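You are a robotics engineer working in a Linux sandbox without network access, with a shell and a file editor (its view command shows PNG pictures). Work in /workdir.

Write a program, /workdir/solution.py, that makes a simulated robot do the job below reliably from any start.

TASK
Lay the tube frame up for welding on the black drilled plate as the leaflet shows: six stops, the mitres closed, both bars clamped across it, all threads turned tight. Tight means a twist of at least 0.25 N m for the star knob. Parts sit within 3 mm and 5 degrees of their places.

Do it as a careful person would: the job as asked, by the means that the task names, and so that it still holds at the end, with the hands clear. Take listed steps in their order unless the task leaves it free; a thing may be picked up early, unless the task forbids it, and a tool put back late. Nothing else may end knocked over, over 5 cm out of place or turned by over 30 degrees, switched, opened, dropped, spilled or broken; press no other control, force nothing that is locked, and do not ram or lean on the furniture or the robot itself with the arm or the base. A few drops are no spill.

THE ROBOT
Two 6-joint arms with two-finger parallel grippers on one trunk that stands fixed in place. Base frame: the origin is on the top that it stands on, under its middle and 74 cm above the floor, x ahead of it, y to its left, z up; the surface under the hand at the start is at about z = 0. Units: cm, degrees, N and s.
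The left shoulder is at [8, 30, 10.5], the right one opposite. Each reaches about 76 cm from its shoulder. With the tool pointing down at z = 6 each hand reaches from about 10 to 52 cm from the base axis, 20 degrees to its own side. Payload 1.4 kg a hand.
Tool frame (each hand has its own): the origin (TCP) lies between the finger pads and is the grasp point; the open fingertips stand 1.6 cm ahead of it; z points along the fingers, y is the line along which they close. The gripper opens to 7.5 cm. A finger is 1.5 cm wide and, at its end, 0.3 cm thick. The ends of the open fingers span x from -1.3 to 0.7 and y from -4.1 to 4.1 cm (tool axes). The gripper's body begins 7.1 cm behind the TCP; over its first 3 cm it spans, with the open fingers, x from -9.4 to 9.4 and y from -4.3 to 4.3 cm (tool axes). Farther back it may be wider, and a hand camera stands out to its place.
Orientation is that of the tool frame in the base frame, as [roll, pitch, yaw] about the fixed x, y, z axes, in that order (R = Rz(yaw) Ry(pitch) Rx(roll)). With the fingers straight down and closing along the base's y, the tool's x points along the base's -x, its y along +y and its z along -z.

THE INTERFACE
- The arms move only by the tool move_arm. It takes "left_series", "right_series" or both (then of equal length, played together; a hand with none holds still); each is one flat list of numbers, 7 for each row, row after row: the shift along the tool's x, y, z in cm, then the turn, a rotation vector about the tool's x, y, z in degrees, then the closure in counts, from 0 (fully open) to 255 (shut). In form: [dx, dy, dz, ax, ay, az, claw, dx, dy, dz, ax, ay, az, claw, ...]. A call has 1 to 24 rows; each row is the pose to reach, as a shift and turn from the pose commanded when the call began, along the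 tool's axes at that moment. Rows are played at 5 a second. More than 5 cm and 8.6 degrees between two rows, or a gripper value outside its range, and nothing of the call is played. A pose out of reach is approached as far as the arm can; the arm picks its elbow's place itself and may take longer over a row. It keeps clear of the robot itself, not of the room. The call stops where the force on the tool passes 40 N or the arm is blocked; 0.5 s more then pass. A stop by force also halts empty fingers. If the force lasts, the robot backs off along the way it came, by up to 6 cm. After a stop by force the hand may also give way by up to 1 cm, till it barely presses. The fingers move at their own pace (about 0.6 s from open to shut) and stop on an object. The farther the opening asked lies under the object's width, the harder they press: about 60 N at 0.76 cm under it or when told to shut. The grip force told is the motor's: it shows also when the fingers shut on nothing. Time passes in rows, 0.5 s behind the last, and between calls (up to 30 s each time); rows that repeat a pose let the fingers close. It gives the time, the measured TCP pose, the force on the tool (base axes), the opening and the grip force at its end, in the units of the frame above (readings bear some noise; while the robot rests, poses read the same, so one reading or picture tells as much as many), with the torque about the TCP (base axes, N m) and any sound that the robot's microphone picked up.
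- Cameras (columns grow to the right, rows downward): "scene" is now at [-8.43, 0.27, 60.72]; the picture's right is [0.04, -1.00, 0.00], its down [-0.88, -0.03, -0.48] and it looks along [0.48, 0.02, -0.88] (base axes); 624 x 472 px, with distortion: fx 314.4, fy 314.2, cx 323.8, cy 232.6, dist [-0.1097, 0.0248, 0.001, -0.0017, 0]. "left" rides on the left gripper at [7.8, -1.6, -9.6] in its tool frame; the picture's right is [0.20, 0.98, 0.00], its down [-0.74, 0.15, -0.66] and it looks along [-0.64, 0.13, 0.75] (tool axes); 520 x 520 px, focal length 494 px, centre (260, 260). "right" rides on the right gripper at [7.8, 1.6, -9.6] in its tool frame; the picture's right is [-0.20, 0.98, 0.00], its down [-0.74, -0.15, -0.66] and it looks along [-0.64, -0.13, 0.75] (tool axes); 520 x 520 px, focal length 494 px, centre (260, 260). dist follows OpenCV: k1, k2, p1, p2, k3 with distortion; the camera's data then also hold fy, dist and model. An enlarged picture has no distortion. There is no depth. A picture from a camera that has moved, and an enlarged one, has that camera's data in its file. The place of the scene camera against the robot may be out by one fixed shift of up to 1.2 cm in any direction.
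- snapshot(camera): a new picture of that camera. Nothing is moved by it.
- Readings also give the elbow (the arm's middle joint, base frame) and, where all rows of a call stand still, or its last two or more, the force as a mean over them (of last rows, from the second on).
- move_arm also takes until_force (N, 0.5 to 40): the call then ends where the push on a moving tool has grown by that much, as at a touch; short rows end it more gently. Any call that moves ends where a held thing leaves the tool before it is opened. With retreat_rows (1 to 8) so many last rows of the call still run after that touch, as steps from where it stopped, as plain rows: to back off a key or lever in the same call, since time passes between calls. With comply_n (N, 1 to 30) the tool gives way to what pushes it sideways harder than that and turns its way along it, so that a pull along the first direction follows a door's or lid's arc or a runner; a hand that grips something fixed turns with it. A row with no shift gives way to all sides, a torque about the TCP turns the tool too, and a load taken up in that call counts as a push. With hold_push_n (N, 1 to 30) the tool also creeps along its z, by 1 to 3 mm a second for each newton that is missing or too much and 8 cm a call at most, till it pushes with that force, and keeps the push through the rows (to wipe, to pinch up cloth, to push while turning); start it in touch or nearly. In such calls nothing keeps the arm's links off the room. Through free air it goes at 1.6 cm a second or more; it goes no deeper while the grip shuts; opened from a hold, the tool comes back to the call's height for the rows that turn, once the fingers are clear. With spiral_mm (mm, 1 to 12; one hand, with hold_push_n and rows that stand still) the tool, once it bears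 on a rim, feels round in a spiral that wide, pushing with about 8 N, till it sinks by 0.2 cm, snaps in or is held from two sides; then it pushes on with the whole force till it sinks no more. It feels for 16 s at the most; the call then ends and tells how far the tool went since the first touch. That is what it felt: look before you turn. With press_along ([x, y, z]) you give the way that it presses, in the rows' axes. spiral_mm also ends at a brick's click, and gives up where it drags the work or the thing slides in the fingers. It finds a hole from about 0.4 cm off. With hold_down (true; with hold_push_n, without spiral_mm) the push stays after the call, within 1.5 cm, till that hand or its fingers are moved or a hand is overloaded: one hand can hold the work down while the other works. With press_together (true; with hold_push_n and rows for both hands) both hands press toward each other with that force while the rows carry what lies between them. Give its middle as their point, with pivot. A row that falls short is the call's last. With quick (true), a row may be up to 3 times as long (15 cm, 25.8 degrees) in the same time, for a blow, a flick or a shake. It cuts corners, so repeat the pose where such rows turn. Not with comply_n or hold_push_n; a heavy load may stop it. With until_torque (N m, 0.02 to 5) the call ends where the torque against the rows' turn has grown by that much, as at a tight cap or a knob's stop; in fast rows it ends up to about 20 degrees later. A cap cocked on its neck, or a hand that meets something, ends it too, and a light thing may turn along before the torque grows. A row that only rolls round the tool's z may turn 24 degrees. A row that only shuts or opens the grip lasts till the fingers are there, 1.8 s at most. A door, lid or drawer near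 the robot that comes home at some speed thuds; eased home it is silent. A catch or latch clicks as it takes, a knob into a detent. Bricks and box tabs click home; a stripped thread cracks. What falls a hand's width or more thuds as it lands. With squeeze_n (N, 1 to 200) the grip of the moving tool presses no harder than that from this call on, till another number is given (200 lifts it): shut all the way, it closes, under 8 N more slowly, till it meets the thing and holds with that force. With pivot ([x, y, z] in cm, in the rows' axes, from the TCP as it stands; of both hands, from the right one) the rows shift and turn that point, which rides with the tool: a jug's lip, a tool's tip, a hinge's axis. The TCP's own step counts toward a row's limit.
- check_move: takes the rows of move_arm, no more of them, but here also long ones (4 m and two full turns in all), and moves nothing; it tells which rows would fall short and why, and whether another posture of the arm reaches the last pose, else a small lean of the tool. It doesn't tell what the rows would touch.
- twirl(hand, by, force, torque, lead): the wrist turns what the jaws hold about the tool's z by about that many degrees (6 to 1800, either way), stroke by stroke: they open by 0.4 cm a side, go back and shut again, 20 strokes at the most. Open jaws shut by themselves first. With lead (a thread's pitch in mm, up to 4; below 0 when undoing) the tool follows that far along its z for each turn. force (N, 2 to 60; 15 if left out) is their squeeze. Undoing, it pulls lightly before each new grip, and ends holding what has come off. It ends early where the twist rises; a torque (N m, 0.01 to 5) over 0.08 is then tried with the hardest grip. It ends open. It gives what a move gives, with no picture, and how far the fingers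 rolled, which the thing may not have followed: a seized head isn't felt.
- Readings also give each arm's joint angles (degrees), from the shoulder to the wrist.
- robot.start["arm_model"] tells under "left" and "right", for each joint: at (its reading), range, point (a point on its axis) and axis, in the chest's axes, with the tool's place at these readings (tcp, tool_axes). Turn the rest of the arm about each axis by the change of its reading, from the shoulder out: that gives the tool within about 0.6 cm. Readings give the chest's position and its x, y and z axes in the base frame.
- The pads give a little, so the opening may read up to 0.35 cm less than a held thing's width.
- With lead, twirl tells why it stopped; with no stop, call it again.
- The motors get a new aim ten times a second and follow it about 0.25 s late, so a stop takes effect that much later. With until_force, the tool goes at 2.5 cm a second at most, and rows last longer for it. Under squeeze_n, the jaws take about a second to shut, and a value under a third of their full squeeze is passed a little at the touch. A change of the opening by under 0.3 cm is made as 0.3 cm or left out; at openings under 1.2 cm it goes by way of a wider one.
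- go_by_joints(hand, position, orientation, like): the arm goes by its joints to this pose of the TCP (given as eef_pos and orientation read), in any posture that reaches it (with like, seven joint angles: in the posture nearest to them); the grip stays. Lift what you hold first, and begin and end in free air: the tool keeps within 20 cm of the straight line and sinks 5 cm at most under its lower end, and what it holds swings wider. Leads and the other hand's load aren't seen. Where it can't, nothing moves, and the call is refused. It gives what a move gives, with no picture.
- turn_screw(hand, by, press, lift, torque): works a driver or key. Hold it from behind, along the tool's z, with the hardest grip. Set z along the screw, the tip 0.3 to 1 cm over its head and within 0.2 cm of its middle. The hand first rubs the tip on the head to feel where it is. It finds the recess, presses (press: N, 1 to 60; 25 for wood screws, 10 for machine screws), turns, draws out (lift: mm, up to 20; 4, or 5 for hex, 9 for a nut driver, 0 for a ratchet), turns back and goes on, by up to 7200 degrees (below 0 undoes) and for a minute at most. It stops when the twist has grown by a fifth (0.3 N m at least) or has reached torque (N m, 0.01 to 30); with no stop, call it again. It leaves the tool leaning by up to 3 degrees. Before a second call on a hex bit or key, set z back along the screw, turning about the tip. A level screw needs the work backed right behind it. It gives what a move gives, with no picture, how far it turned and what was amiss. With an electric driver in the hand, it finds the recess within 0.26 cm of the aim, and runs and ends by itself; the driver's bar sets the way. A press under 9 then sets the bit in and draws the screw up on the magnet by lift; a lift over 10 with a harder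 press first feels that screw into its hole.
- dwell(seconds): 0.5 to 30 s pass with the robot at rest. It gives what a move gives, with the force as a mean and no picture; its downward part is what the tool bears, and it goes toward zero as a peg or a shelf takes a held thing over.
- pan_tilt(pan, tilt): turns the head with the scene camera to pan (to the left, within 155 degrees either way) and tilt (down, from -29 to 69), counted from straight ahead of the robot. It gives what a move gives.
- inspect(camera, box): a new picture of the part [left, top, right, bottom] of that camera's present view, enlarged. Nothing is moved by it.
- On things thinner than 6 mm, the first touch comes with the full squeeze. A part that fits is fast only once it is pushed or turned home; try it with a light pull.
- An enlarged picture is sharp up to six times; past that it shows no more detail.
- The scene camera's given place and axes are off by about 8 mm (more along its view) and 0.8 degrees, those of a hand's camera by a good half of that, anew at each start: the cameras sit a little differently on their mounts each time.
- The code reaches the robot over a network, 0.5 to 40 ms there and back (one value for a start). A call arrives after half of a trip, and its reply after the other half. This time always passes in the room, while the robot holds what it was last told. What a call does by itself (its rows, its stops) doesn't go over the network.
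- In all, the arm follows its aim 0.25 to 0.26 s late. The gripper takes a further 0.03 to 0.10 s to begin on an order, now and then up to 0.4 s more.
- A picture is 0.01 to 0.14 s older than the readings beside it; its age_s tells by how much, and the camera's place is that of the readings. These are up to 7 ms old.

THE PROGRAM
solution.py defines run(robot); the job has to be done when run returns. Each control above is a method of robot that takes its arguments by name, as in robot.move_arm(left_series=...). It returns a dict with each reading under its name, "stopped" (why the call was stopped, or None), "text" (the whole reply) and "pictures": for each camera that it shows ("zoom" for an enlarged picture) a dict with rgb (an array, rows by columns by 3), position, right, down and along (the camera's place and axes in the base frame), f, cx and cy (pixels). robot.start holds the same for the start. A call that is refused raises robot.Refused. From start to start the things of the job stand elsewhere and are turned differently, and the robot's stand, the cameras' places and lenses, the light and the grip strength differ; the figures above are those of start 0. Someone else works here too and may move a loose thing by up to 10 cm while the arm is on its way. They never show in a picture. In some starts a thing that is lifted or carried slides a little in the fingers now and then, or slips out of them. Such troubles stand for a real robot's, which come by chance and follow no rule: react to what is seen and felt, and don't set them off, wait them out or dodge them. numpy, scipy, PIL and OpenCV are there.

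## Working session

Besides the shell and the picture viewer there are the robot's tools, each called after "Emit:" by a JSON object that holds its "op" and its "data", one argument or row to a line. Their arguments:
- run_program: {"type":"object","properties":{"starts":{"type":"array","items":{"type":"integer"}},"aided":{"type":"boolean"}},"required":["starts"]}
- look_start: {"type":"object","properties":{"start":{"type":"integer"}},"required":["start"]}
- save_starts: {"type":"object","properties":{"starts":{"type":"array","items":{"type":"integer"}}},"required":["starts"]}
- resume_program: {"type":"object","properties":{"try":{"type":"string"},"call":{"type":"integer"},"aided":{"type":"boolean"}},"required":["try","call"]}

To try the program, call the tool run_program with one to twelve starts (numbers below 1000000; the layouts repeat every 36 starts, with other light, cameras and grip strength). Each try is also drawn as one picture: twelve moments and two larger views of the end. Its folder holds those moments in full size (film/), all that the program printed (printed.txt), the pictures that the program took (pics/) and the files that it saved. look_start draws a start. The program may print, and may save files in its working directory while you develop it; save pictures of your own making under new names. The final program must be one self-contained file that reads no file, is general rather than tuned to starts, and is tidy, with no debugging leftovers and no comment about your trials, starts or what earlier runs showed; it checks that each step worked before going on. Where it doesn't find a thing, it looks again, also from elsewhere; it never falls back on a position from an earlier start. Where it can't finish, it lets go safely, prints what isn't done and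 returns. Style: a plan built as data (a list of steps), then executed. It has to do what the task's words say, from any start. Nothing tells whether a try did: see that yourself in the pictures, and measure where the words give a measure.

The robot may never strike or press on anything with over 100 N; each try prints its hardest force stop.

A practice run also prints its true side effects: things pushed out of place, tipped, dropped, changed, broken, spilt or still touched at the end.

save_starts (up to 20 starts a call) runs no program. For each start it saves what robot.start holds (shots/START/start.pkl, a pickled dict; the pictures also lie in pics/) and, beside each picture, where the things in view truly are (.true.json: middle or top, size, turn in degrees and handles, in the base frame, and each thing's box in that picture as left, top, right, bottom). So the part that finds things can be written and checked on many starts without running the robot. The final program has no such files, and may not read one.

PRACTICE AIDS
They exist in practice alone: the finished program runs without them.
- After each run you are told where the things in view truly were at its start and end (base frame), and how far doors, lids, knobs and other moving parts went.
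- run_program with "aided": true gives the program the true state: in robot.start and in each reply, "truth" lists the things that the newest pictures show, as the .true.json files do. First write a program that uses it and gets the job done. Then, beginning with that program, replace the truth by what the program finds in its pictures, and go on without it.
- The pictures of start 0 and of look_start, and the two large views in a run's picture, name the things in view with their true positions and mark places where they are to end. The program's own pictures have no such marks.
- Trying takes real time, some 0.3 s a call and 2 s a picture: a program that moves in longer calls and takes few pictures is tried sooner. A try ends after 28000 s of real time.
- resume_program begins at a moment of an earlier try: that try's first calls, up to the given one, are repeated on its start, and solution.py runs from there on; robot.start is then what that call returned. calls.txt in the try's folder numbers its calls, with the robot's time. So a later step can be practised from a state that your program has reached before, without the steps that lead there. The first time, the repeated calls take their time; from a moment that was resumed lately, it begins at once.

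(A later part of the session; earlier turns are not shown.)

```bash
cd /workdir/dev; cat parts/h_grips.py
```

```text
# ---------------------------------------------------------------- choosing grips

HOVER = 4.8
PICK_GAPS = (1.4, 0.85, 0.55, 0.35)
RELEASE_GAP = 0.4
RELAY_COST = 30.0
DRAG_COST = 50.0
STOP_HEIGHT = 3.2
DIP = 5.0
WINDING_STEP = 7.2
TUBE_TOP = PLATE_TOP + 2.5
BAR_TOP = TUBE_TOP + 1.4
SLOTS = {
    PIN: [flat_pose(x, y, PLATE_TOP - PIN_SHANK, 0) for x, y in ((-10, -10), (-10, 10), (10, -10), (10, 10), (0, -15), (0, 15))],
    LONG_TUBE: [flat_pose(7.45 * sign, 0, PLATE_TOP, 90 * sign) for sign in (-1, 1)],
    SHORT_TUBE: [flat_pose(0, 12.45 * sign, PLATE_TOP, 90 + 90 * sign) for sign in (-1, 1)],
    BAR: [flat_pose(*stud, TUBE_TOP, 0) for stud in STUDS],
    KNOB: [flat_pose(*stud, BAR_TOP, 0) for stud in STUDS],
}


class Handling:
    """The ways to hold a kind of part: tool poses in its frame with their costs, and the turns that leave it the same."""

    def __init__(self, width, entry, spins, styles):
        self.width, self.entry = width, entry
        self.spins = hinge(2, np.arange(spins) * 360 / spins)
        self.grips, self.costs = (np.array(column) for column in zip(*styles))


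def tip_drop(lean):
    """How far the lowest corner of a leaning finger lies under the TCP."""
    lean = math.radians(lean)
    return FINGER_TIP * math.cos(lean) + max(0.7 * math.sin(lean), -0.5 * math.sin(lean))


def beam_styles(kind, offsets, yaws):
    return [(tool_pose((offset, 0, clear + tip_drop(lean)), yaw, lean), (lean / 25) ** 2 + (offset / 2.4) ** 2 + 2 * clear)
            for offset in offsets for yaw in yaws for lean in (-25, -12, 0, 10, 20, 30, 40) for clear in (0.3, 0.4 * kind.size[2])]


def round_styles(leans, lows):
    return [(tool_pose((0, 0, low + tip_drop(lean)), 0, lean), (lean / 25) ** 2 + 1.5 * (low - lows[0]))
            for lean in leans for low in lows]


def lying_styles():
    """Grips with the fingertips, which keep off the table beside a lying pin: across its head, or by its two ends."""
    styles = [(hinge(0, side, PIN.middle) @ tool_pose(0.85 * Z, 0), 6.0) for side in (-90, 90)]
    for lean in (-118, -110, -100, -90, -75, -60, -52, -46, -42, 58, 63, 70, 80, 90, 105, 120, 132):
        slant = lean - math.copysign(90, lean)
        back = (tip_drop(slant) - 0.9) / math.cos(math.radians(slant))
        styles += [(tool_pose(level * Z, 0, lean) @ pose(-back * Z), cost) for level, cost in ((4.0, 5.0), (2.5, 10.0))]
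    return styles


HANDLING = {
    PIN: Handling(2.4, 2.8, 24, round_styles((-40, -25, -12, 0, 12, 25, 33, 40, 50, 60), (2.6, 3.4, 4.2)) + lying_styles()),
    LONG_TUBE: Handling(2.5, 3.8, 1, beam_styles(LONG_TUBE, (-9, -6, -4, -2, 0, 2, 4, 6, 9), (0, 180))),
    SHORT_TUBE: Handling(2.5, 3.8, 1, beam_styles(SHORT_TUBE, (-4.2, -3.6, -3, 0, 3, 3.6, 4.2), (0, 180))),
    BAR: Handling(2.6, 3.0, 2, beam_styles(BAR, (-6.5, -4, -2, 0, 2, 4, 6.5), (0,))),
    KNOB: Handling(3.9, 1.6, 24, round_styles((-25, -12, 0, 12, 25, 33, 40), (0.7, 1.5))),
}


def span(kind, grips):
    """The width between the pads, for tool poses in the part's frame."""
    return np.where(np.abs(grips[..., 2, 1]) > 0.7, kind.size[2], HANDLING[kind].width)


@dataclass
class Reach:
    """For each style of grip, how an arm best holds a part in one place: the cost, the tool pose and the opening."""
    cost: np.ndarray
    tool: np.ndarray
    opening: np.ndarray


@dataclass
class Carry:
    cost: float
    arm: Arm
    part: Part
    style: int
    grasp: np.ndarray
    opening: float
    slot: np.ndarray
    release: np.ndarray
    number: int = None
    setbacks: int = 0


@dataclass
class Drag:
    cost: float
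    arm: Arm
    part: Part
    grasp: np.ndarray
    opening: float
    route: np.ndarray


def way_out(tools):
    """The direction nearest to straight up in which the open fingers slide off a part."""
    across = tools[..., :3, 1]
    return unit(Z - across * across[..., 2:])


def raised(tools, height):
    tools = tools.copy()
    tools[..., :3, 3] += height * way_out(tools)
    return tools


def over_table(tools):
    """Whether the fingertips, the rails and the camera all keep over the table."""
    corners = np.array([(0.7, 0, FINGER_TIP), (-0.5, 0, FINGER_TIP), (-9.4, 0, -4.3), (9.6, 0, -9.2)])
    return (carried(tools, corners)[..., 2].min(-1) > 0.1) & (np.abs(tools[..., 2, 1]) < 0.62)


def strain(arm, tools, straight):
    """Cost of the postures for these poses, from which the hand must rise straight by so much and then to a hover."""
    room = joint_room(arm.joints_at(tools)) - 2
    able = room > 0
    if able.any():
        room[able] = np.minimum(room[able], joint_room(arm.joints_at(raised(tools[able], straight))) - 1)
        room[able] *= joint_room(arm.joints_near(raised(tools[able], HOVER + 0.5))) > 0
    return np.where(room > 0, 12 / (np.abs(room) + 3), np.inf)


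def winding_path(arm, tool, axis):
    """Postures in which the hand turns clockwise from a pose about an upright axis, half a turn at most.

    Far out it leans a little, to leave the wrist room.
    """
    tools = pose(axis) @ hinge(2, np.arange(25) * -WINDING_STEP) @ pose(-axis) @ tool
    path = arm.joints_near(tools, 3.0, np.arange(0.5, 5.1, 0.5))
    return path[np.minimum.accumulate(joint_room(path)) > 2]


def finger_room(opening, solids, tools):
    """The room that the hand has to spare in these poses, among solids and over the table."""
    skin = hand_skin(opening, 0.45)
    points = carried(tools, skin)
    extra = 0.5 * (skin[:, 2] < -4)
    return np.minimum((distance_to(solids, points) - extra).min(1), (points[..., 2] - extra).min(1) * 2) - 0.15


def crowding(bench, arm, tools, opening):
    """Cost of how near the arm comes to tall things and to itself, in these poses and over them."""
    far = np.min([arm.clearances(arm.joints_near(raised(tools, height)), bench.tall_solids(arm), opening)
                  for height in (0, HOVER)], 0)
    least = far.min(1)
    return np.where((far[:, 0] > 0.2) & (least > -1.2), 5 * ramp(least, 4, 1) + 12 * ramp(least, 1.5, -1.2), np.inf)


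def misgivings(bench, tools):
    """Cost of how near these poses are to ones that have not worked out."""
    apart = [((step_of(inverse(failed) @ tools) / np.repeat([1.5, 15], 3)) ** 2).sum(-1) for failed in bench.failures]
    return sum(6 * np.exp(-square / 2) + 10 * np.exp(-square * 8) for square in apart)


def reach_for(bench, arm, kind, frame, gaps, without=(), styles=True, skew=0.0):
    """How the arm can hold a part that lies in this frame, with one of these gaps beside each finger.

    With skew the hand leans sideways by so many degrees, and tips the part as it shuts.
    """
    handling = HANDLING[kind]
    tools = frame @ handling.spins @ nudge_about(pose(1.6 * kind.middle), skew * np.eye(6)[3]) @ handling.grips[:, None]
    widths = np.broadcast_to(span(kind, handling.grips)[:, None] + abs(skew) / 20, tools.shape[:2])
    cost, opening = np.full(widths.shape, np.inf), np.zeros(widths.shape)
    able = np.reshape(styles, (-1, 1)) & over_table(tools)
    cost[able] = strain(arm, tools[able], handling.entry if on_plate(frame[:3, 3]) else 1.5) + 10 * tools[able][:, 2, 1] ** 2
    for width in np.unique(widths[np.isfinite(cost)]):
        able = np.isfinite(cost) & (widths == width)
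        near = [planes for planes in bench.solids(without) if distance_to([planes], apply(frame, kind.skin)).min() < 15]
        spaces = np.minimum(gaps, (FULL_OPENING - width) / 2)
        rooms = np.array([in_batches(partial(finger_room, width + 2 * space, near), tools[able], 25) for space in spaces])
        costs = np.where(rooms > 0, 0.5 / (np.abs(rooms) + 0.05) + 1.5 / spaces[:, None], np.inf)
        cost[able] += costs.min(0) + abs(skew) / 8
        opening[able] = width + 2 * spaces[costs.argmin(0)]
    able = np.isfinite(cost)
    if able.any():
        cost[able] += crowding(bench, arm, tools[able], np.median(opening[able])) + misgivings(bench, tools[able])
    if on_plate(frame[:3, 3]):
        holes = carried(inverse(tools @ camera_seat(arm.side)), bench.empty_holes())
        slopes = holes[..., :2] / np.abs(holes[..., 2:])
        cost += 6 / (1 + ((np.abs(slopes[..., 0]) < 0.45) & (np.abs(slopes[..., 1] - 0.13) < 0.33)).sum(-1))
    if kind is KNOB and frame[2, 3] > TUBE_TOP:
        steps = np.array([len(winding_path(arm, tool, frame[:3, 3])) for tool in raised(tools[able], 0.6)])
        cost[able] += np.where(steps > 10, (25 - steps) / 2, np.inf)
    best = np.arange(len(cost)), cost.argmin(1)
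    return Reach(cost[best], tools[best], opening[best])


def pick_reach(bench, arm, part):
    """A part that is in hand already can only be held as it is; a pin in a tight spot may be taken askew."""
    carry, count = bench.carry, len(HANDLING[part.kind].grips)
    if carry and carry.part is part:
        cost = np.where((np.arange(count) == carry.style) & (arm is carry.arm), 0.0, np.inf)
        return Reach(cost, np.tile(carry.grasp, (count, 1, 1)), np.full(count, carry.opening))
    reach = reach_for(bench, arm, part.kind, part.frame, PICK_GAPS, [part])
    if part.kind is PIN and part.tilt < 45 and not on_plate(part.middle) and reach.cost.min() > 9:
        for skew in (-33, -24, -12, 12, 24, 33):
            other = reach_for(bench, arm, PIN, part.frame, PICK_GAPS, [part], -HANDLING[PIN].grips[:, 2, 2] > 0.8, skew)
            better = other.cost < reach.cost
            for mine, theirs in zip(vars(reach).values(), vars(other).values()):
                mine[better] = theirs[better]
    return reach


def place_reach(bench, arm, kind, slot, parts, styles=True):
    """Parts that lie in the slot already are no obstacles.

    A knob goes onto its stud from an upright hand, a beam from one whose camera looks down on it.
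    """
    gone = [part for part in parts if overlap(part, Part(kind, slot))]
    if kind is not PIN and on_plate(slot[:3, 3]):
        upright, forward_lean = -HANDLING[kind].grips[:, 2, 2], -HANDLING[kind].grips[:, 2, 0]
        styles = styles & (upright > 0.999 if kind is KNOB else forward_lean < 0.4)
    return reach_for(bench, arm, kind, slot, (RELEASE_GAP,), gone, styles)


def carry_of(arm, part, pick, place):
    cost = pick.cost + place.cost + HANDLING[part.kind].costs
    style = cost.argmin()
    slot = place.tool[style] @ inverse(HANDLING[part.kind].grips[style])
    return Carry(cost[style], arm, part, style, pick.tool[style], pick.opening[style], slot, place.tool[style])


def spots_for(bench, part):
    """Frames in which a part may be put by for a new grip: on the free table, and for a pin in a spare hole."""
    kind = part.kind
    yaws = np.arange(0, 180 if kind is BAR else 1 if kind is KNOB else 360, 20.0)
    rest = hinge(1, 90, (-2.7, 0, 1.2)) if kind is PIN else np.eye(4)
    places = apply(bench.base, level_grid((6, -56), (56, 57), 0, 1 / 3).reshape(-1, 3))
    solids = bench.solids([part]) + bench.parked_solids()
    places = places[(distance_to(solids, places) > 4) & (np.abs(places[:, 1]) < 48)]
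    frames = np.array([pose(place) for place in places])[:, None] @ hinge(2, yaws) @ rest
    frames = frames.reshape(-1, 4, 4)
    spine = np.outer(np.linspace(-0.5, 0.5, 9), kind.size * (X if kind.oblong else Z)) + kind.middle
    room = distance_to(solids, carried(frames, spine)).min(1) - kind.size[1] / 2
    frames, costs = frames[room > 1.5], 6 / room[room > 1.5] + 6 * (kind is PIN)
    if kind is PIN:
        spare = [pose(hole - PIN_SHANK * Z) for hole in bench.empty_holes()
                 if all(norm((hole - slot[:3, 3])[:2]) > 1 for slot in SLOTS[PIN])]
        frames, costs = np.concatenate([frames, spare]), np.append(costs, np.zeros(len(spare)))
    return frames, costs


def rough_costs(arm, kind, frames, style_costs):
    """What it costs at best to reach each of the frames with one of the cheapest styles, things around aside."""
    handling = HANDLING[kind]
    spins = handling.spins[::max(1, len(handling.spins) // 8)]
    costs, tries = np.full(len(frames), np.inf), np.zeros(len(frames))
    for style in np.argsort(style_costs)[:np.isfinite(style_costs).sum()]:
        tools = frames[:, None] @ spins @ handling.grips[style]
        able = over_table(tools) & (np.abs(tools[..., 2, 1]) < 0.1) & (tries < (8 if kind.oblong else 3))[:, None]
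        cost = np.full(able.shape, np.inf)
        cost[able] = strain(arm, tools[able], 1.5)
        costs, tries = np.minimum(costs, cost.min(1) + style_costs[style]), tries + able.any(1)
    return costs


def plan_relay(bench, part, picks, places):
    """A carry to a spot from which the part can go on into a slot, or failing that comes nearer to the plate."""
    kind, own = part.kind, HANDLING[part.kind].costs
    frames, costs = spots_for(bench, part)
    there = np.min([rough_costs(arm, kind, frames, pick.cost + own) for arm, pick in picks.items()], 0)
    onward = np.min([rough_costs(arm, kind, frames, place.cost + own) for (arm, _), place in places.items()], 0)
    nearer = 60 + np.linalg.norm(frames[:, :2, 3] - (-20, 0), axis=1) / 2
    rough = costs + there + np.minimum(onward, nearer)
    options = []
    for spot in np.argsort(rough)[:30]:
        if np.isinf(rough[spot]) or sum(carry.cost < 60 for carry in options) >= 3:
            break
        carry = min((carry_of(arm, part, pick, place_reach(bench, arm, kind, frames[spot], [part], np.isfinite(pick.cost)))
                     for arm, pick in picks.items()), key=lambda carry: carry.cost)
        if np.isfinite(carry.cost):
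            again = {arm: reach_for(bench, arm, kind, frames[spot], PICK_GAPS, [part]) for arm in picks}
            rest = min((again[arm].cost + place.cost + own).min() for (arm, _), place in places.items())
            carry.cost += costs[spot] + min(rest, nearer[spot])
            options.append(carry)
    return min(options, key=lambda carry: carry.cost, default=None)


def plan_carry(bench, kind):
    """The next carry of a part of this kind: into an open slot where one grip does it, else to a spot between, if any."""
    parts = [bench.carry.part] if bench.carry else [part for part in bench.loose if part.kind is kind]
    numbers = [number for number in range(KIT[kind]) if (kind, number) not in bench.placed]
    arms = list(bench.arms.values())
    picks = {part: {arm: pick_reach(bench, arm, part) for arm in arms} for part in parts}
    places = {(arm, number): place_reach(bench, arm, kind, SLOTS[kind][number], parts) for arm in arms for number in numbers}
    direct = [[min((carry_of(arm, part, picks[part][arm], places[arm, number]) for arm in arms), key=lambda carry: carry.cost)
               for number in numbers] for part in parts]
    for carry in (carry for row in direct for carry in row):
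        blocked = any(overlap(other, Part(kind, carry.slot)) for other in parts if other is not carry.part)
        if blocked or bench.carry and bench.carry.setbacks >= 2:
            carry.cost = np.inf
    costs = np.array([[min(carry.cost, RELAY_COST) for carry in row] for row in direct]).reshape(len(parts), len(numbers))
    pairs = sorted(zip(*linear_sum_assignment(costs)), key=lambda pair: costs[pair])
    for row, column in pairs:
        if min(pick.cost.min() for pick in picks[parts[row]].values()) > DRAG_COST:
            continue
        carry = direct[row][column]
        carry.number = numbers[column]
        relay = plan_relay(bench, parts[row], picks[parts[row]], places) if carry.cost >= RELAY_COST else None
        if relay and relay.cost < carry.cost + 10:
            return relay
        if np.isfinite(carry.cost):
            return carry
    return None


def plan_drags(bench, arm, part):
    """Pinches anywhere on a part, however askew, with motions round the arm's foot that drag it into the open."""
    kind, others = part.kind, bench.solids([part])
    skin, axis = apply(part.frame, kind.skin), part.frame[:3, 0 if kind.oblong else 2]
    spots = part.middle + np.outer((-0.3, 0, 0.3), axis) * kind.size.max()
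    spots[:, 2] = np.maximum(spots[:, 2] - 1.2, skin[:, 2].min() + 0.4)
    tools = np.array([tool_pose(spot, yaw, lean) @ pose(-FINGER_TIP * Z)
                      for spot in spots for yaw in range(0, 360, 10) for lean in (-20, -8, 0, 20, 40)])
    costs = strain(arm, tools, 1.5) + misgivings(bench, tools) + 10 * np.abs(tools[:, :3, 1] @ axis)
    tools, costs = tools[np.isfinite(costs)], costs[np.isfinite(costs)]
    feet = {side: apply(bench.base, arm_foot(side)) for side in SIDES}
    foot, outward, shares = feet[arm.side], (part.middle - feet[arm.side]) * (1, 1, 0), np.linspace(0.2, 1, 5)
    routes = np.array([[pose(foot + 0.3 * Z) @ hinge(2, math.degrees(arc * share / norm(outward))) @ pose(unit(outward) * out * share ** 3 - foot)
                        for share in shares] for arc in (-12, -8, -4, 0, 4, 8, 12) for out in (-6, 0, 5, 8) if arc or out])
    rooms = distance_to(others, carried(routes, skin)).min(2)
    radii = np.linalg.norm(carried(routes[:, -1], part.middle[None]) - list(feet.values()), axis=2).min(1)
    tolls = np.where(rooms.min(1) > 0.1, 8 / np.maximum(rooms[:, -1], 0.1) + 3 * np.maximum(0, 18 - radii), np.inf)
    for opening in (4.2, 5.4, 6.6) * bool(len(tools)):
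        room = in_batches(partial(finger_room, opening, others + part.solids), tools, 25)
        totals = costs + crowding(bench, arm, tools, opening) + np.where(room > -0.1, 0.5 / (np.abs(room + 0.1) + 0.1), np.inf)
        for best, route in product(np.argsort(totals)[:3], np.argsort(tolls)[:6]):
            poses = routes[route] @ tools[best]
            if finger_room(opening - 2, others, poses).min() > -0.1:
                cost = totals[best] + tolls[route] + strain(arm, poses, 1.5).max()
                yield Drag(cost, arm, part, tools[best], opening, routes[route])
```

```bash
cd /workdir/dev; sed -n 1,300p parts/i_skills.py
```

```text
# ---------------------------------------------------------------- picking up


def motion(kind, old, new):
    """The least motion that takes a part from one frame to another; a round part keeps its spin, a bar either end."""
    if kind is BAR and old[:3, 0] @ new[:3, 0] < 0:
        new = new @ hinge(2, 180)
    if kind.oblong:
        return new @ inverse(old)
    return pose(new[:3, 3], turn_onto(old[:3, 2], new[:3, 2])) @ pose(-old[:3, 3])


def hover(bench, arm, tool, heights, back=0.0):
    """Travels to the first of these heights over a pose where the arm has room; back draws the hand away from it too."""
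    aways = [way_out(tool) - share * back * tool[:3, 2] * (1, 1, 0) * (tool[2, 0] < 0) for share in (1, 0)]
    postures = arm.joints_near(np.array([shifted(tool, height * away) for away in aways for height in heights]))
    postures = postures[joint_room(postures) > 0]
    if not len(postures):
        raise Setback(f"the {arm.side} hand cannot get over its aim")
    bench.travel(arm, postures[np.minimum(arm.clearances(postures, bench.tall_solids(arm)).min(1), 1.5).argmax()])


def rise(arm, height, stride=1.0):
    """Lifts the hand straight off, as far toward that height as the arm reaches."""
    tool = arm.tool
    goals = np.array([shifted(tool, way_out(tool) * height * share) for share in np.linspace(1, 0.1, 10)])
    arm.slide(goals[(joint_room(arm.joints_near(goals)) > 0).argmax()], stride)


def refit(part, views, window=0.0):
    """A resting part fitted anew from near where it is believed to be."""
    trial = slide_part(part, views[0], window) if window else part
    tip = 4.0 if 3 < part.tilt < 85 else 0.2
    spin = 0.1 if part.kind is PIN and part.tilt < 60 else 3 if part.kind.oblong else 10
    return fit_part(trial, views, (0.4, 0.4, 0.08, tip, tip, spin), pose(trial.middle))


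def refind(bench, arm, part):
    """Looks at a loose part from the hand and gives the motion by which its place has been put right."""
    view = arm.look(bench.solids([part]))
    trials = [refit(trial, [view], window) for trial in spins_of(part) for window in (0.0, 0.7, 1.5)]
    found = max(trials, key=lambda trial: trial.support + 0.15 * (trial.colour + trial.ends) - 0.05 * norm(trial.middle - part.middle))
    trace("refind", found, view, found.frame[:3, 3] - part.frame[:3, 3])
    if found.seen < 0.15:
        return np.eye(4)
    if found.support + 0.2 * found.colour < 0.68 or norm(found.middle - part.middle) > 1.5:
        bench.phantoms.append(part)
        raise Setback(f"a {part.kind.name} is not where it was")
    change, part.frame = motion(part.kind, part.frame, found.frame), found.frame
    return change


def centred(part, tool):
    """The part in the tool's frame, once the shut pads have squared it."""
    frame = inverse(tool) @ part.frame
    across = frame[:3, 2] if abs(frame[1, 2]) > 0.7 else frame[:3, 1] if part.kind.oblong else Y - frame[:3, 2] * frame[1, 2]
    frame = pose(rotation=turn_onto(across * np.sign(across[1]), Y)) @ frame
    return Part(part.kind, shifted(frame, -Y * apply(frame, part.kind.middle)[1]))


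def width_of(held):
    return float(span(held.kind, inverse(held.frame)))


def holds(arm, held):
    return -0.6 < arm.opening - width_of(held) < 0.35


def check_grip(arm, held):
    if not holds(arm, held):
        raise Setback(f"the {arm.side} hand does not hold the {held.kind.name}")


def get_round(bench, move):
    """Brings the open fingers round the part of a carry or a drag, whose grasp is put right on the way."""
    arm, part, grasp = move.arm, move.part, move.grasp
    bench.use(arm)
    arm.set_fingers(move.opening)
    bench.failures.append(grasp)
    hover(bench, arm, grasp, (7, 6, HOVER), back=1.0)
    grasp = refind(bench, arm, part) @ grasp
    bench.failures[-1] = grasp
    if not arm.allows(arm.joints_near(np.array([raised(grasp, height) for height in (HOVER - 0.7, 2, 0)]))):
        raise Barred(f"the {arm.side} hand would meet the robot at the {part.kind.name}")
    hover(bench, arm, grasp, (HOVER, HOVER - 0.7))
    up = way_out(grasp)
    top = apply(part.frame, part.kind.skin)
    top = top[np.linalg.norm((top - grasp[:3, 3])[:, :2], axis=1) < 4]
    entry = min(((top - grasp[:3, 3]) @ up).max() + FINGER_TIP + 0.3, HOVER - RUN_UP)
    for _ in range(3):
        arm.stroke(shifted(grasp, entry * up), up, [grasp])
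        grasp = refind(bench, arm, part) @ grasp
        across = grasp[:3, 1]
        miss = (arm.tool - grasp)[:3, 3] @ np.column_stack([np.cross(across, up), across, up])
        trace("miss", miss)
        if (np.abs(miss) < (0.6 if part.kind.oblong else 0.3, 0.25, 0.35)).all():
            break
        if miss[2] < 0.5:
            arm.take_up(grasp)
        rise(arm, entry)
    else:
        raise Setback(f"the fingers do not get round the {part.kind.name}")
    move.grasp = grasp


def grip(bench, carry):
    """Takes hold of a part where it lies."""
    arm, part = carry.arm, carry.part
    get_round(bench, carry)
    held = centred(part, arm.tool)
    arm.set_fingers(0.0, 5)
    trace("grip", arm.opening, arm.reply[arm.side + "_grasp_force"])
    check_grip(arm, held)
    arm.held, bench.carry = held, carry
    bench.loose = [other for other in bench.loose if other is not part]
    bench.placed = {key: other for key, other in bench.placed.items() if other is not part}
    bench.failures.pop()


def drag_out(bench, kind):
    """Drags a part of this kind that no proper grip gets at to where one may."""
    drag = min((drag for part in bench.loose if part.kind is kind and not bench.carry for arm in bench.arms.values()
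                for drag in plan_drags(bench, arm, part)), key=lambda drag: drag.cost, default=None)
    if not drag or np.isinf(drag.cost):
        raise Setback(f"no {kind.name} is found that can be brought to its place")
    trace("drag", drag.cost, drag.arm.side, drag.grasp[:3, 3], (drag.route[-1] @ drag.grasp)[:3, 3], drag.opening, drag.arm.joints_at(drag.grasp).round())
    get_round(bench, drag)
    drag.arm.set_fingers(0.0, 5)
    trace("pinch", drag.arm.opening)
    drag.arm.follow(drag.arm.line([drag.arm.tool, *drag.route @ drag.grasp], 0.6))
    drag.arm.set_fingers(drag.opening)
    rise(drag.arm, 6.0)


def head_views(bench, part):
    """Enlarged scene pictures of a part: one, or one of either end of a long tube."""
    length = part.kind.size[0]
    spans = [(sign * (length / 2 - 3), 7) for sign in (-1, 1)] if length > 20 else [(0, max(5, length / 2 + 1.5))]
    views = [bench.head.zoom(apply(part.frame, part.kind.middle + offset * X), reach) for offset, reach in spans]
    for view in views:
        view.screens = bench.solids([part]) + bench.arm_solids()
    return views


def between_ends(part, views):
    """A beam shifted along itself to where the head sees its ends, if it does."""
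    trials = [Part(part.kind, part.frame @ pose(X * shift)) for shift in (0, -0.9, 0.9)]
    found = max((fit_part(trial, views, (0.4, 0.05, 0.05, 0.1, 0.2, 0.2), trial.frame, (0.45, 0.3, 0.15, 0.08)) for trial in trials),
                key=lambda trial: trial.support + trial.ends)
    shift = (inverse(part.frame) @ found.frame)[0, 3] if found.ends > 0.6 else 0.0
    return Part(part.kind, part.frame @ pose(X * shift), found.support, ends=found.ends)


def beam_in_hand(part, tool, view, others):
    """A held beam as the hand's view and the head's show it; it may have slid or swung between the pads."""
    pivot = pose(tool[:3, 3], part.frame[:3, :3])

    def fitted(trial, reaches):
        trial = fit_part(trial, [view], (0.12, 0.06, 0.25, 0.6, 4, 0.6), pivot, reaches)
        return trial, between_ends(trial, others)

    part = between_ends(part, others)
    near, far = fitted(part, (0.15, 0.08))
    if near.support < 0.8:
        swung = [Part(part.kind, nudge_about(pivot, np.array([0, 0, drop, 0, swing, 0])) @ part.frame)
                 for drop in (0.5, 0, -0.5, -1) for swing in range(-40, 41, 5)]
        swung = sorted((fit_part(trial, [view], (0.3, 0.06, 0.25, 0.6, 4, 0.6), pivot) for trial in swung), key=lambda trial: -trial.support)
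        best = max((fitted(trial, (0.15, 0.08)) for trial in swung[:6]), key=lambda pair: pair[0].support + pair[1].support)
        if best[0].support + best[1].support > near.support + far.support + 0.12:
            near, far = best
    trace("ends", far, *others, far.ends)
    return Part(part.kind, far.frame, near.support)


def round_in_hand(part, tool, view):
    """A held pin or knob as the hand's view shows it."""
    spread = (0.25, 0.06, 0.25, 0.6, 4, 8 if part.kind is KNOB else 0.6)
    found = max((fit_part(trial, [view], spread, tool) for trial in spins_of(part)), key=lambda trial: trial.merit)
    if found.support < 0.8:
        swung = [Part(part.kind, nudge_about(tool, np.array([0, 0, drop, 0, swing, 0])) @ found.frame)
                 for drop in (-0.5, 0, 0.5, 1) for swing in range(-30, 31, 10)]
        found = max([found] + [fit_part(trial, [view], spread, tool) for trial in swung],
                    key=lambda trial: trial.merit + 0.08 * (trial is found))
    return found


def inspect_load(bench, arm, view):
    """Finds anew how the part sits in the fingers; gives it as it hangs in the room."""
    check_grip(arm, arm.held)
    tool = view.frame @ inverse(arm.camera) @ arm.tool
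    part = Part(arm.held.kind, tool @ arm.held.frame)
    found = beam_in_hand(part, tool, view, head_views(bench, part)) if part.kind.oblong else round_in_hand(part, tool, view)
    trace("load", found, view, step_of(inverse(tool) @ found.frame @ inverse(arm.held.frame)))
    if found.support > 0.45:
        arm.held = Part(part.kind, inverse(tool) @ found.frame)
    return Part(part.kind, tool @ arm.held.frame)


# ---------------------------------------------------------------- putting down


def aim_at(bench, arm, slot):
    """Looks at the plate and the held part, and gives the tool pose that has the part in the slot."""
    view = bench.sight_plate(arm)
    trace("holes", view.holes, step_of(inverse(arm.camera) @ view.frame))
    part = inspect_load(bench, arm, view)
    return motion(part.kind, part.frame, slot) @ arm.tool


def height_over(arm, goal):
    return arm.tool[2, 3] - goal[2, 3]


def off(slot, along=0.0, inward=0.0, height=0.0, dip=0.0):
    """The motion that takes a part out of its slot by so much, its +x end dipped by so many degrees."""
    return nudge_about(slot, np.array([along, inward, height, 0, dip, 0]))


def approach(bench, arm, slot, route):
    """Takes the held part along a route of offsets from its slot, once its aim holds at the first of them."""
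    goal = aim_at(bench, arm, slot)
    up = (route[0] - route[1]) @ slot[:, 3]
    up = up[:3] / up[2]
    for _ in range(3):
        arm.stroke(route[0] @ goal, up)
        arm.take_up(route[0] @ goal)
        goal = aim_at(bench, arm, slot)
        miss = (arm.tool - route[0] @ goal)[:3, 3]
        trace("aim", miss, arm.trim)
        if norm(miss * (1, 1, 0.6)) < 0.2:
            break
    arm.stroke(route[0] @ goal, up, [offset @ goal for offset in route[1:]], 0.25)
    trace("enter", (arm.tool - route[-1] @ goal)[:3, 3], arm.reply[arm.side + "_force"])
    return goal


def circle(arm, middle, radii):
    """Goes once round a pose, level, at radii that grow from the first to the second."""
    steps = ring(1, 0, 12) * np.linspace(*radii, 12)[:, None]
    arm.follow(arm.joints_at(np.array([shifted(middle, step) for step in steps])))


def press(arm, goal, way, most):
    """Pushes ever harder toward a pose, till the tool is there or the push has grown to most."""
    for force in np.arange(0, most + 0.1, 0.3):
        arm.push = force * way
        arm.follow(arm.joints_at(goal[None]))
        trace("push", force, (arm.tool - goal)[:3, 3], step_of(inverse(goal) @ arm.tool)[3:])
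        if (arm.tool - goal)[:3, 3] @ way > -0.03:
            break


def touch_down(arm, goal):
    """Lowers the held part till it bears on what is under it, with a wiggle where it binds."""
    for _ in range(3):
        arm.slide(shifted(goal, -0.3 * Z), 0.4)
        trace("down", (arm.tool - goal)[:3, 3], arm.reply[arm.side + "_force"])
        if height_over(arm, goal) < 0.35:
            return
        circle(arm, shifted(goal, -0.7 * Z), (0.3, 0.5))
    raise Setback(f"the {arm.held.kind.name} sticks on its way down")


def feel_in(bench, arm, slot, level):
    """Lowers the held part into or onto a round mate that it meets at that height, spiralling on the rim if need be."""
    for attempt in range(4):
        inside = off(slot, height=level - 1.2)
        goal = approach(bench, arm, slot, [off(slot, height=level + 0.4), inside])
        rim = min(height_over(arm, goal), level + 0.2)
        radii = np.linspace(0.1, 0.7 + 0.1 * attempt, 7)
        for span in zip(radii, radii[1:]):
            if height_over(arm, goal) < level - 0.65 or height_over(arm, goal) < rim - 0.3:
                return touch_down(arm, goal)
            circle(arm, shifted(goal, (rim - 0.55) * Z), span)
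            trace("feel", (arm.tool - goal)[:3, 3], arm.reply[arm.side + "_force"])
        rise(arm, 1.5)
    raise Setback(f"the {arm.held.kind.name} does not go into its place")


def settle(bench, arm, slot, goal, within):
    """Sets the held beam down over again till its miss along, across and in heading is within these."""
    bias, level = np.zeros(6), np.array([1, 1, 0, 0, 0, 1])
    for _ in range(4):
        aim = nudge_about(slot, bias) @ goal
        arm.stroke(off(slot, height=0.1) @ aim, Z, [off(slot, height=-0.25) @ aim], 0.3)
        goal = aim_at(bench, arm, slot)
        miss = step_of(inverse(slot) @ arm.tool @ inverse(goal) @ slot)
        trace("settle", miss)
        if (np.abs(miss[level > 0]) < within).all():
            break
        bias -= 0.6 * miss * level
    if height_over(arm, goal) > 0.5:
        raise Setback(f"something lies under the {arm.held.kind.name}")
    return goal


def work_in(arm, slot, goal):
    """Slides the held short tube to a pose with a dying sway, by which it finds the middle between two mitres."""
```

```bash
cd /workdir/dev; sed -n 300,540p parts/i_skills.py
```

```text
    """Slides the held short tube to a pose with a dying sway, by which it finds the middle between two mitres."""
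    bias = np.zeros(2)
    for sway in np.linspace(0.25, 0.0, 7):
        arm.follow(arm.joints_near(np.array([off(slot, bias[0] + sway * way, bias[1], -0.1) @ goal for way in (1, 1, -1, -1, 0)])))
        miss = ((goal - arm.tool)[:3, 3] @ slot[:3, :3])[:2]
        trace("work", miss, bias)
        if norm(miss) < 0.05:
            break
        bias += np.clip(miss * (0.4, 0.9), -0.15, 0.15)


def put_by(bench, carry):
    """Sets a part down on the table, where it rights itself if it hangs askew."""
    arm = carry.arm
    goal = aim_at(bench, arm, carry.slot)
    if gap(goal, carry.release)[1] > 12:
        goal = carry.release
    arm.stroke(shifted(goal, 2.5 * Z), Z, [shifted(goal, -0.3 * Z)])
    if height_over(arm, goal) > 0.6:
        arm.slide(shifted(goal, -1.2 * Z), 0.3)


def seat_stop(bench, carry):
    feel_in(bench, carry.arm, carry.slot, PIN_SHANK)


def lay_long_tube(bench, carry):
    arm, slot = carry.arm, carry.slot
    inside = off(slot, inward=0.2, height=STOP_HEIGHT - 1.2)
    goal = approach(bench, arm, slot, [off(slot, inward=0.35, height=STOP_HEIGHT + 0.4), inside])
    if height_over(arm, inside @ goal) > 0.7:
        raise Setback("the long tube does not go down between the stops")
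    true_long_tube(bench, arm, slot, goal)


def true_long_tube(bench, arm, slot, goal):
    """Midway between the plate's ends, and out against the stops."""
    goal = settle(bench, arm, slot, goal, (0.08, 0.3, 1.5))
    press(arm, off(slot, inward=-0.2, height=-0.15) @ goal, -slot[:3, 1], 1.5)


def lay_short_tube(bench, carry):
    """Against its stop with one end dipped, along to that mitre, the other end down, and in till the mitres close."""
    arm, slot = carry.arm, carry.slot
    rooms = {end: joint_room(arm.joints_at(off(slot, height=3.5, dip=DIP * end) @ carry.release)) for end in (-1, 1)}
    end = max(rooms, key=rooms.get)
    route = [off(slot, along * end, inward, height, DIP * end)
             for along, inward, height in ((-0.5, 0.3, 3.7), (-0.5, 0.15, 2.85), (-0.4, -0.35, 2.55), (0.35, -0.35, 2.5))]
    for force in (0.6, 2.4, 4.2):
        goal = approach(bench, arm, slot, route)
        press(arm, off(slot, 0.45 * end, -0.35, 2.5, DIP * end) @ goal, end * slot[:3, 0], force)
        arm.push = np.minimum(1, 0.6 / (norm(arm.push) + 1e-6)) * arm.push
        arm.follow(arm.line([route[-1] @ goal, *(off(slot, 0.45 * end, -0.35, height) @ goal for height in (1.4, 0.5))], 0.3))
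        arm.push = np.zeros(3)
        trace("level", (arm.tool - goal)[:3, 3], step_of(inverse(goal) @ arm.tool)[3:], arm.reply[arm.side + "_force"])
        if height_over(arm, goal) < 1.25:
            break
        rise(arm, 2.5)
    else:
        raise Setback("the short tube does not go down between its stop and the mitres")
    touch_down(arm, off(slot, inward=-0.1) @ goal)
    work_in(arm, slot, off(slot, inward=0.16) @ aim_at(bench, arm, slot))


def lay_bar(bench, carry):
    feel_in(bench, carry.arm, carry.slot, STUD_TOP - TUBE_TOP)


def true_bar(bench, arm, slot, goal):
    settle(bench, arm, slot, goal, (0.2, 0.2, 1.5))


def start_knob(bench, carry):
    """Sets the knob on its stud and turns it on, till it stays there against a light pull."""
    arm, slot = carry.arm, carry.slot
    for _ in range(3):
        goal = approach(bench, arm, slot, [off(slot, height=1.5), off(slot, height=0.5)])
        path = winding_path(arm, shifted(goal, 0.6 * Z), slot[:3, 3])
        if len(path) < 7:
            raise Setback(f"the {arm.side} hand has no room to turn the star knob")
        arm.follow(path[1:], until_torque=WINDING_TORQUE)
        before = arm.tool
        arm.slide(shifted(before, 0.9 * Z), 0.3)
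        trace("pull", len(path), height_over(arm, before), (before - goal)[:3, 3], arm.reply[arm.side + "_force"])
        if height_over(arm, before) < 0.5:
            arm.slide(before, 0.3)
            return
        rise(arm, 1.5)
        hover(bench, arm, carry.release, (HOVER,))
    raise Setback("the star knob does not take the thread")


SETTERS = {PIN: seat_stop, LONG_TUBE: lay_long_tube, SHORT_TUBE: lay_short_tube, BAR: lay_bar, KNOB: start_knob}


def let_go(bench, arm):
    """Opens the fingers and draws them off; gives the part as it is believed to lie."""
    part, width = Part(arm.held.kind, arm.tool @ arm.held.frame), width_of(arm.held)
    arm.held = bench.carry = None
    bench.loose.append(part)
    arm.relax()
    arm.set_fingers(width + 2 * RELEASE_GAP)
    rise(arm, 6.0, 0.7)
    return part


def set_down(bench, arm):
    """Lowers the held part where it is, till it bears on something, and lets go."""
    for _ in range(40):
        goal = shifted(arm.tool, -Z)
        arm.slide(goal, 0.5)
        if height_over(arm, goal) > 0.6:
            break
    let_go(bench, arm)


def offset_from(part, slot):
    """Shifts and turns of a part from its slot, in the slot's axes."""
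    return step_of(inverse(slot) @ motion(part.kind, slot, part.frame) @ slot)


def measure(part, slot, views):
    """The part fitted as one that has gone into its slot: a beam lies level there, a round part stands on its axis."""
    along, across, height, _, _, yaw = offset_from(part, slot)
    if part.kind.oblong:
        return fit_part(Part(part.kind, slot @ flat_pose(along, across, 0, yaw)), views, (0.3, 0.3, 0.02, 0.1, 0.1, 2))
    spread = (0.05, 0.05, 0.4, 0.5, 0.5, 10 if part.kind is KNOB else 0.1)
    return max((fit_part(trial, views, spread) for level in (0, max(height, 0.4))
                for trial in spins_of(Part(part.kind, slot @ pose(level * Z)))), key=lambda found: found.support)


def is_seated(part, slot):
    """Whether a part has gone into its slot, if perhaps askew."""
    offset = np.abs(offset_from(part, slot))
    limits = (0.9, 0.9, 0.3, 4, 4, 12) if part.kind.oblong else (0.3, 0.3, 1.4 if part.kind is KNOB else 0.35, 5, 5, 180)
    return part.support > 0.45 and (offset < limits).all()


def leave_in(bench, arm, number):
    """Lets go of a part in its slot and checks that it lies there; what is in doubt is left for the next survey."""
    part = let_go(bench, arm)
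    slot = SLOTS[part.kind][number]
    views = [bench.sight_plate(arm, without=[part])] + (head_views(bench, part) if part.kind.oblong else [])
    found = measure(part, slot, views)
    trace("measure", found, *views, offset_from(found, slot))
    bench.loose.remove(part)
    bench.placed[part.kind, number] = found if is_seated(found, slot) else part
    if not is_seated(found, slot):
        raise Setback(f"the {part.kind.name} is not seen to lie where it was put")


def deliver(bench, carry):
    """Takes the held part to where a carry ends, and leaves it there."""
    arm = carry.arm
    bench.failures.append(carry.release)
    hover(bench, arm, carry.release, (6, HOVER))
    (SETTERS[carry.part.kind] if on_plate(carry.slot[:3, 3]) else put_by)(bench, carry)
    bench.failures.pop()
    if carry.number is None:
        let_go(bench, arm).frame = carry.slot
    else:
        leave_in(bench, arm, carry.number)


def regrip(bench, kind, number):
    """Takes hold of a part that lies in its slot; gives the arm."""
    part = bench.placed[kind, number]
    reaches = {arm: pick_reach(bench, arm, part) for arm in bench.arms.values()}
    carry = min((carry_of(arm, part, reach, reach) for arm, reach in reaches.items()), key=lambda carry: carry.cost)
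    if np.isinf(carry.cost):
        raise Setback(f"the {kind.name} cannot be gripped where it lies")
    grip(bench, carry)
    return carry.arm


# ---------------------------------------------------------------- tightening

WINDING_HEIGHT = BAR_TOP + 3.1
WINDING_OPENING = 6.5
WINDING_TORQUE = 0.3
TIGHT_TORQUE = 0.55


def winding_stroke(bench, arm, stud):
    """The longest stroke in which the hand can turn a knob on this stud: its first pose and its postures."""
    tools = np.array([tool_pose((*stud, WINDING_HEIGHT), yaw) for yaw in np.arange(0, 360, WINDING_STEP)])
    strokes = [(np.eye(4), np.zeros((0, 6)))]
    for tool in tools[joint_room(arm.joints_near(raised(tools, HOVER))) > 0]:
        path = winding_path(arm, tool, tool[:3, 3])
        if len(path):
            strokes.append((tool, path[np.minimum.accumulate(arm.clearances(path, bench.fixtures[-3:]).min(1)) > 1.0]))
    return max(strokes, key=lambda stroke: len(stroke[1]) - stroke[1][:, 3].max(initial=70) / 10)


def holds_twist(arm, path):
    """Turns on in small steps till the soft wrist trails by as much as the wanted twist bends it."""
    for goal in [posture for pair in zip(path[:6], path[1:]) for posture in np.linspace(*pair, 4)[1:]]:
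        arm.follow([goal])
        twist = step_of(inverse(forward(arm.side, arm.posture)) @ forward(arm.side, goal))[5] / SOFTNESS[5]
        trace("twist", twist, arm.reply[arm.side + "_moment"][2])
        if twist > TIGHT_TORQUE and arm.reply[arm.side + "_moment"][2] > TIGHT_TORQUE:
            return True
    return False


def tighten(bench, number):
    """Winds a started knob down, stroke by stroke, till it is tight."""
    knob = bench.placed[KNOB, number]
    strokes = {arm: winding_stroke(bench, arm, STUDS[number]) for arm in bench.arms.values()}
    arm = max(strokes, key=lambda arm: (len(strokes[arm][1]), -norm(apply(bench.base, arm_foot(arm.side))[:2] - STUDS[number])))
    (tool, path), stiff = strokes[arm], False
    if len(path) < 5:
        raise Setback("no hand has room to turn the star knob")
    bench.use(arm)
    arm.set_fingers(WINDING_OPENING)
    hover(bench, arm, tool, (HOVER,))
    bench.sight_plate(arm)
    arm.stroke(shifted(tool, 2.0 * Z), Z, [tool])
    path = winding_path(arm, tool, tool[:3, 3])[:len(path)]
    for _ in range(math.ceil(10 * 360 / WINDING_STEP / len(path))):
        arm.set_fingers(0.0, 3)
        check_grip(arm, centred(knob, arm.tool))
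        if stiff and holds_twist(arm, path):
            bench.tight.add(number)
            break
        stiff = not stiff and not arm.follow(path[1:], until_torque=WINDING_TORQUE)
        trace("wind", len(path), stiff, arm.tool[:3, 3], arm.reply[arm.side + "_moment"][2])
        arm.set_fingers(WINDING_OPENING, 2)
        arm.follow(path[:np.abs(path - arm.q).sum(1).argmin() + 1:3][::-1], quick=True)
    arm.relax()
    arm.set_fingers(WINDING_OPENING)
    rise(arm, 6.0, 0.7)
    if number not in bench.tight:
        bench.loose.append(bench.placed.pop((KNOB, number)))
        raise Setback("the star knob turns without getting tight")
    knob.frame = SLOTS[KNOB][number]
```

```bash
cd /workdir/dev; cat parts/j_plan.py
```

```text
# ---------------------------------------------------------------- the steps

MOST_SETBACKS = 30
CLOSED_GAP = 0.12


def seen_from_head(bench, key):
    """A placed part as enlarged scene pictures show it now."""
    part = bench.placed[key]
    views = head_views(bench, part)
    found = measure(part, SLOTS[key[0]][key[1]], views)
    trace("head", found, *views, offset_from(found, SLOTS[key[0]][key[1]]))
    return found


def covered(bench, kind):
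    """Whether a part lies on top of those of this kind."""
    return kind.oblong and any(other is KNOB or other is BAR and kind is not BAR for other, _ in bench.placed)


def survey(bench):
    """With both arms out of the way, checks what has been placed and finds all that lies loose."""
    bench.use(None)
    view = bench.head.panorama()
    bench.head.register(view, FINE_DOUBT)
    for key in [key for key in bench.placed if key[0] is not KNOB or key[1] not in bench.tight]:
        found = seen_from_head(bench, key)
        if is_seated(found, SLOTS[key[0]][key[1]]):
            bench.placed[key] = found
        elif found.seen > 0.3 and not covered(bench, key[0]):
            del bench.placed[key]
    bench.take_stock(view)
    for part in [part for part in bench.loose if part.kind in SLOTS]:
        for number, slot in enumerate(SLOTS[part.kind]):
            if is_seated(part, slot):
                bench.loose.remove(part)
                bench.placed[part.kind, number] = part


def calibrate(bench, side):
    bench.calibrate(bench.arms[side])


def find_all(bench):
    if bench.missing():
        bench.search(list(KIT) + [BLOCK])


def lay_all(bench, kind):
    """Brings every part of a kind into a slot, by way of a spot between where one grip cannot do it."""
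    for _ in range(4 * KIT[kind] + 20):
        if all((kind, number) in bench.placed for number in range(KIT[kind])):
            return
        if not bench.carry and not any(part.kind is kind for part in bench.loose):
            bench.search([kind])
        carry = plan_carry(bench, kind)
        if not carry:
            drag_out(bench, kind)
            survey(bench)
            continue
        trace("carry", kind.name, carry.arm.side, carry.number, carry.cost, carry.part.frame[:3, 3], carry.slot[:3, 3],
              carry.arm.joints_at(carry.grasp).round(), carry.arm.joints_at(carry.release).round(), carry.opening)
        if not bench.carry:
            try:
                grip(bench, carry)
            except Barred:
                continue
            rise(carry.arm, 6.0)
        deliver(bench, carry)
        checkpoint(bench, kind.name)
    raise Setback(f"a {kind.name} does not get to its place")


def true_up(bench, kind, setter, within):
    """Sets right each beam whose miss along, across or in heading is beyond these."""
    for number, slot in 2 * list(enumerate(SLOTS[kind])):
        if not covered(bench, kind) and (np.abs(offset_from(bench.placed[kind, number], slot)[[0, 1, 5]]) > within).any():
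            arm = regrip(bench, kind, number)
            setter(bench, arm, slot, aim_at(bench, arm, slot))
            leave_in(bench, arm, number)


def mitre_gap(bench, slot, end):
    """Width of the dark line in the mitre at one end of a short tube's slot."""
    corner = slot @ flat_pose(7.45 * end, 0, 2.5, -45 if end > 0 else 45)
    view = bench.head.zoom(corner[:3, 3], 4)
    profile = np.median(sample(view.grey, view.project(apply(corner, level_grid((-1, -0.8), (1, 0.8), 0, 50)))), 0)
    steel = min(np.median(profile[:15]), np.median(profile[-15:]))
    return ramp(1 - profile / steel, 0.1, 0.5).sum() / 50


def close_mitres(bench):
    """Slides each short tube toward whichever of its mitres gapes, as far as its place allows."""
    for number, slot in 2 * list(enumerate(SLOTS[SHORT_TUBE])) * (not covered(bench, SHORT_TUBE)):
        bench.use(None)
        behind, ahead = (mitre_gap(bench, slot, end) for end in (-1, 1))
        bench.placed[SHORT_TUBE, number] = seen_from_head(bench, (SHORT_TUBE, number))
        now = offset_from(bench.placed[SHORT_TUBE, number], slot)[:2]
        wanted = now + np.array([ahead - behind, ahead + behind]) / math.sqrt(2) + (0, 0.03)
        wanted *= min(1.0, 0.24 / norm(wanted))
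        trace("mitres", number, behind, ahead, now, wanted)
        if max(behind, ahead) > CLOSED_GAP and norm(wanted - now) > 0.07 or norm(now) > 0.29:
            arm = regrip(bench, SHORT_TUBE, number)
            work_in(arm, slot, off(slot, *wanted) @ aim_at(bench, arm, slot))
            leave_in(bench, arm, number)
    checkpoint(bench, "mitres")


def tighten_all(bench):
    for number in range(KIT[KNOB]):
        if number not in bench.tight:
            tighten(bench, number)


def check_work(bench):
    """With the hands clear, looks at every placed part once more; gives up on one that is off its place and clamped."""
    bench.use(None)
    for kind, number in bench.placed:
        found, slot = seen_from_head(bench, (kind, number)), SLOTS[kind][number]
        offset = offset_from(found, slot)
        if found.seen > 0.3 and not is_seated(found, slot) and not covered(bench, kind) and not bench.tight:
            raise Setback(f"a {kind.name} has left its place")
        if found.seen > 0.3 and (found.support < 0.45 or norm(offset[:3]) > 0.35 or norm(offset[3:]) > 5) and bench.tight:
            print(f"Not done: {kind.name} {number + 1} seems to be off its place.")


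# ---------------------------------------------------------------- the plan


@dataclass
class Step:
    aim: str
    action: callable
    arguments: tuple = ()


PLAN = [
    Step("look over the bench", survey),
    Step("learn the left arm's errors", calibrate, ("left",)),
    Step("learn the right arm's errors", calibrate, ("right",)),
    Step("find what the head does not see", find_all),
    Step("set the six stops", lay_all, (PIN,)),
    Step("lay the long tubes", lay_all, (LONG_TUBE,)),
    Step("true up the long tubes", true_up, (LONG_TUBE, true_long_tube, (0.16, 0.25, 1.2))),
    Step("lay the short tubes", lay_all, (SHORT_TUBE,)),
    Step("close the mitres", close_mitres),
    Step("check the frame", check_work),
    Step("lay the bars across", lay_all, (BAR,)),
    Step("square the bars", true_up, (BAR, true_bar, (0.3, 0.3, 2.5))),
    Step("start the star knobs", lay_all, (KNOB,)),
    Step("tighten the star knobs", tighten_all),
    Step("check the work", check_work),
]


def first_open(bench, reached):
    """The step to go on with: an earlier one, if a part that it placed has left its slot or may have been pushed."""
    for index, step in enumerate(PLAN[:reached + 1]):
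        if step.action is lay_all and sum(kind in step.arguments for kind, _ in bench.placed) < KIT[step.arguments[0]]:
            return index - (PLAN[index - 1].action is true_up and not bench.carry)
    return reached


def free_hands(bench):
    """Takes the strain off both arms, opens fingers that hold nothing and lifts the hands off the work."""
    for arm in bench.arms.values():
        arm.relax()
        if arm.held and not holds(arm, arm.held):
            arm.held = bench.carry = None
        if not arm.held and arm.claw == 255:
            arm.set_fingers(min(arm.opening + 1.5, FULL_OPENING))
        if arm.tool[2, 3] < 13:
            with suppress(Barred):
                rise(arm, 5.0)


def recover(bench):
    """After a setback: looks round anew, unless a part is still well held."""
    free_hands(bench)
    if bench.carry:
        bench.carry.setbacks += 1
    else:
        survey(bench)


def stand_down(bench):
    """Puts by whatever is still held, on the spot if nothing else will do, and parks the arms."""
    for _ in range(3):
        try:
            free_hands(bench)
            if bench.carry:
                carry = bench.carry
                picks = {carry.arm: pick_reach(bench, carry.arm, carry.part)}
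                relay = carry.setbacks < 4 and plan_relay(bench, carry.part, picks, {(carry.arm, 0): picks[carry.arm]})
                carry.setbacks = 4
                deliver(bench, relay) if relay else set_down(bench, carry.arm)
            return bench.use(None)
        except (Setback, bench.robot.Refused) as trouble:
            print(f"While letting go: {trouble}")


def execute(bench, index=0):
    """Works through the plan; gives the steps that are left undone."""
    setbacks, troubled = 0, False
    while index < len(PLAN) and setbacks < MOST_SETBACKS:
        try:
            if troubled:
                recover(bench)
                index, troubled = first_open(bench, index), False
                checkpoint(bench, f"recovered, step {index}")
            trace("STEP", index, PLAN[index].aim, bench.arms["left"].reply["t"], bench.arms["right"].reply["t"])
            PLAN[index].action(bench, *PLAN[index].arguments)
            index += 1
            checkpoint(bench, f"step {index} next")
        except (Setback, bench.robot.Refused) as trouble:
            print(f"While trying to {PLAN[index].aim}: {trouble}")
            trace("SETBACK", trouble)
            setbacks, troubled = setbacks + 1, True
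    return PLAN[index:]


def run(robot):
    try:
        bench = Bench(robot)
    except Setback as trouble:
        print(f"Nothing is done: {trouble}.")
        return
    undone = execute(bench)
    stand_down(bench)
    for step in undone:
        print(f"Not done: {step.aim}.")
```

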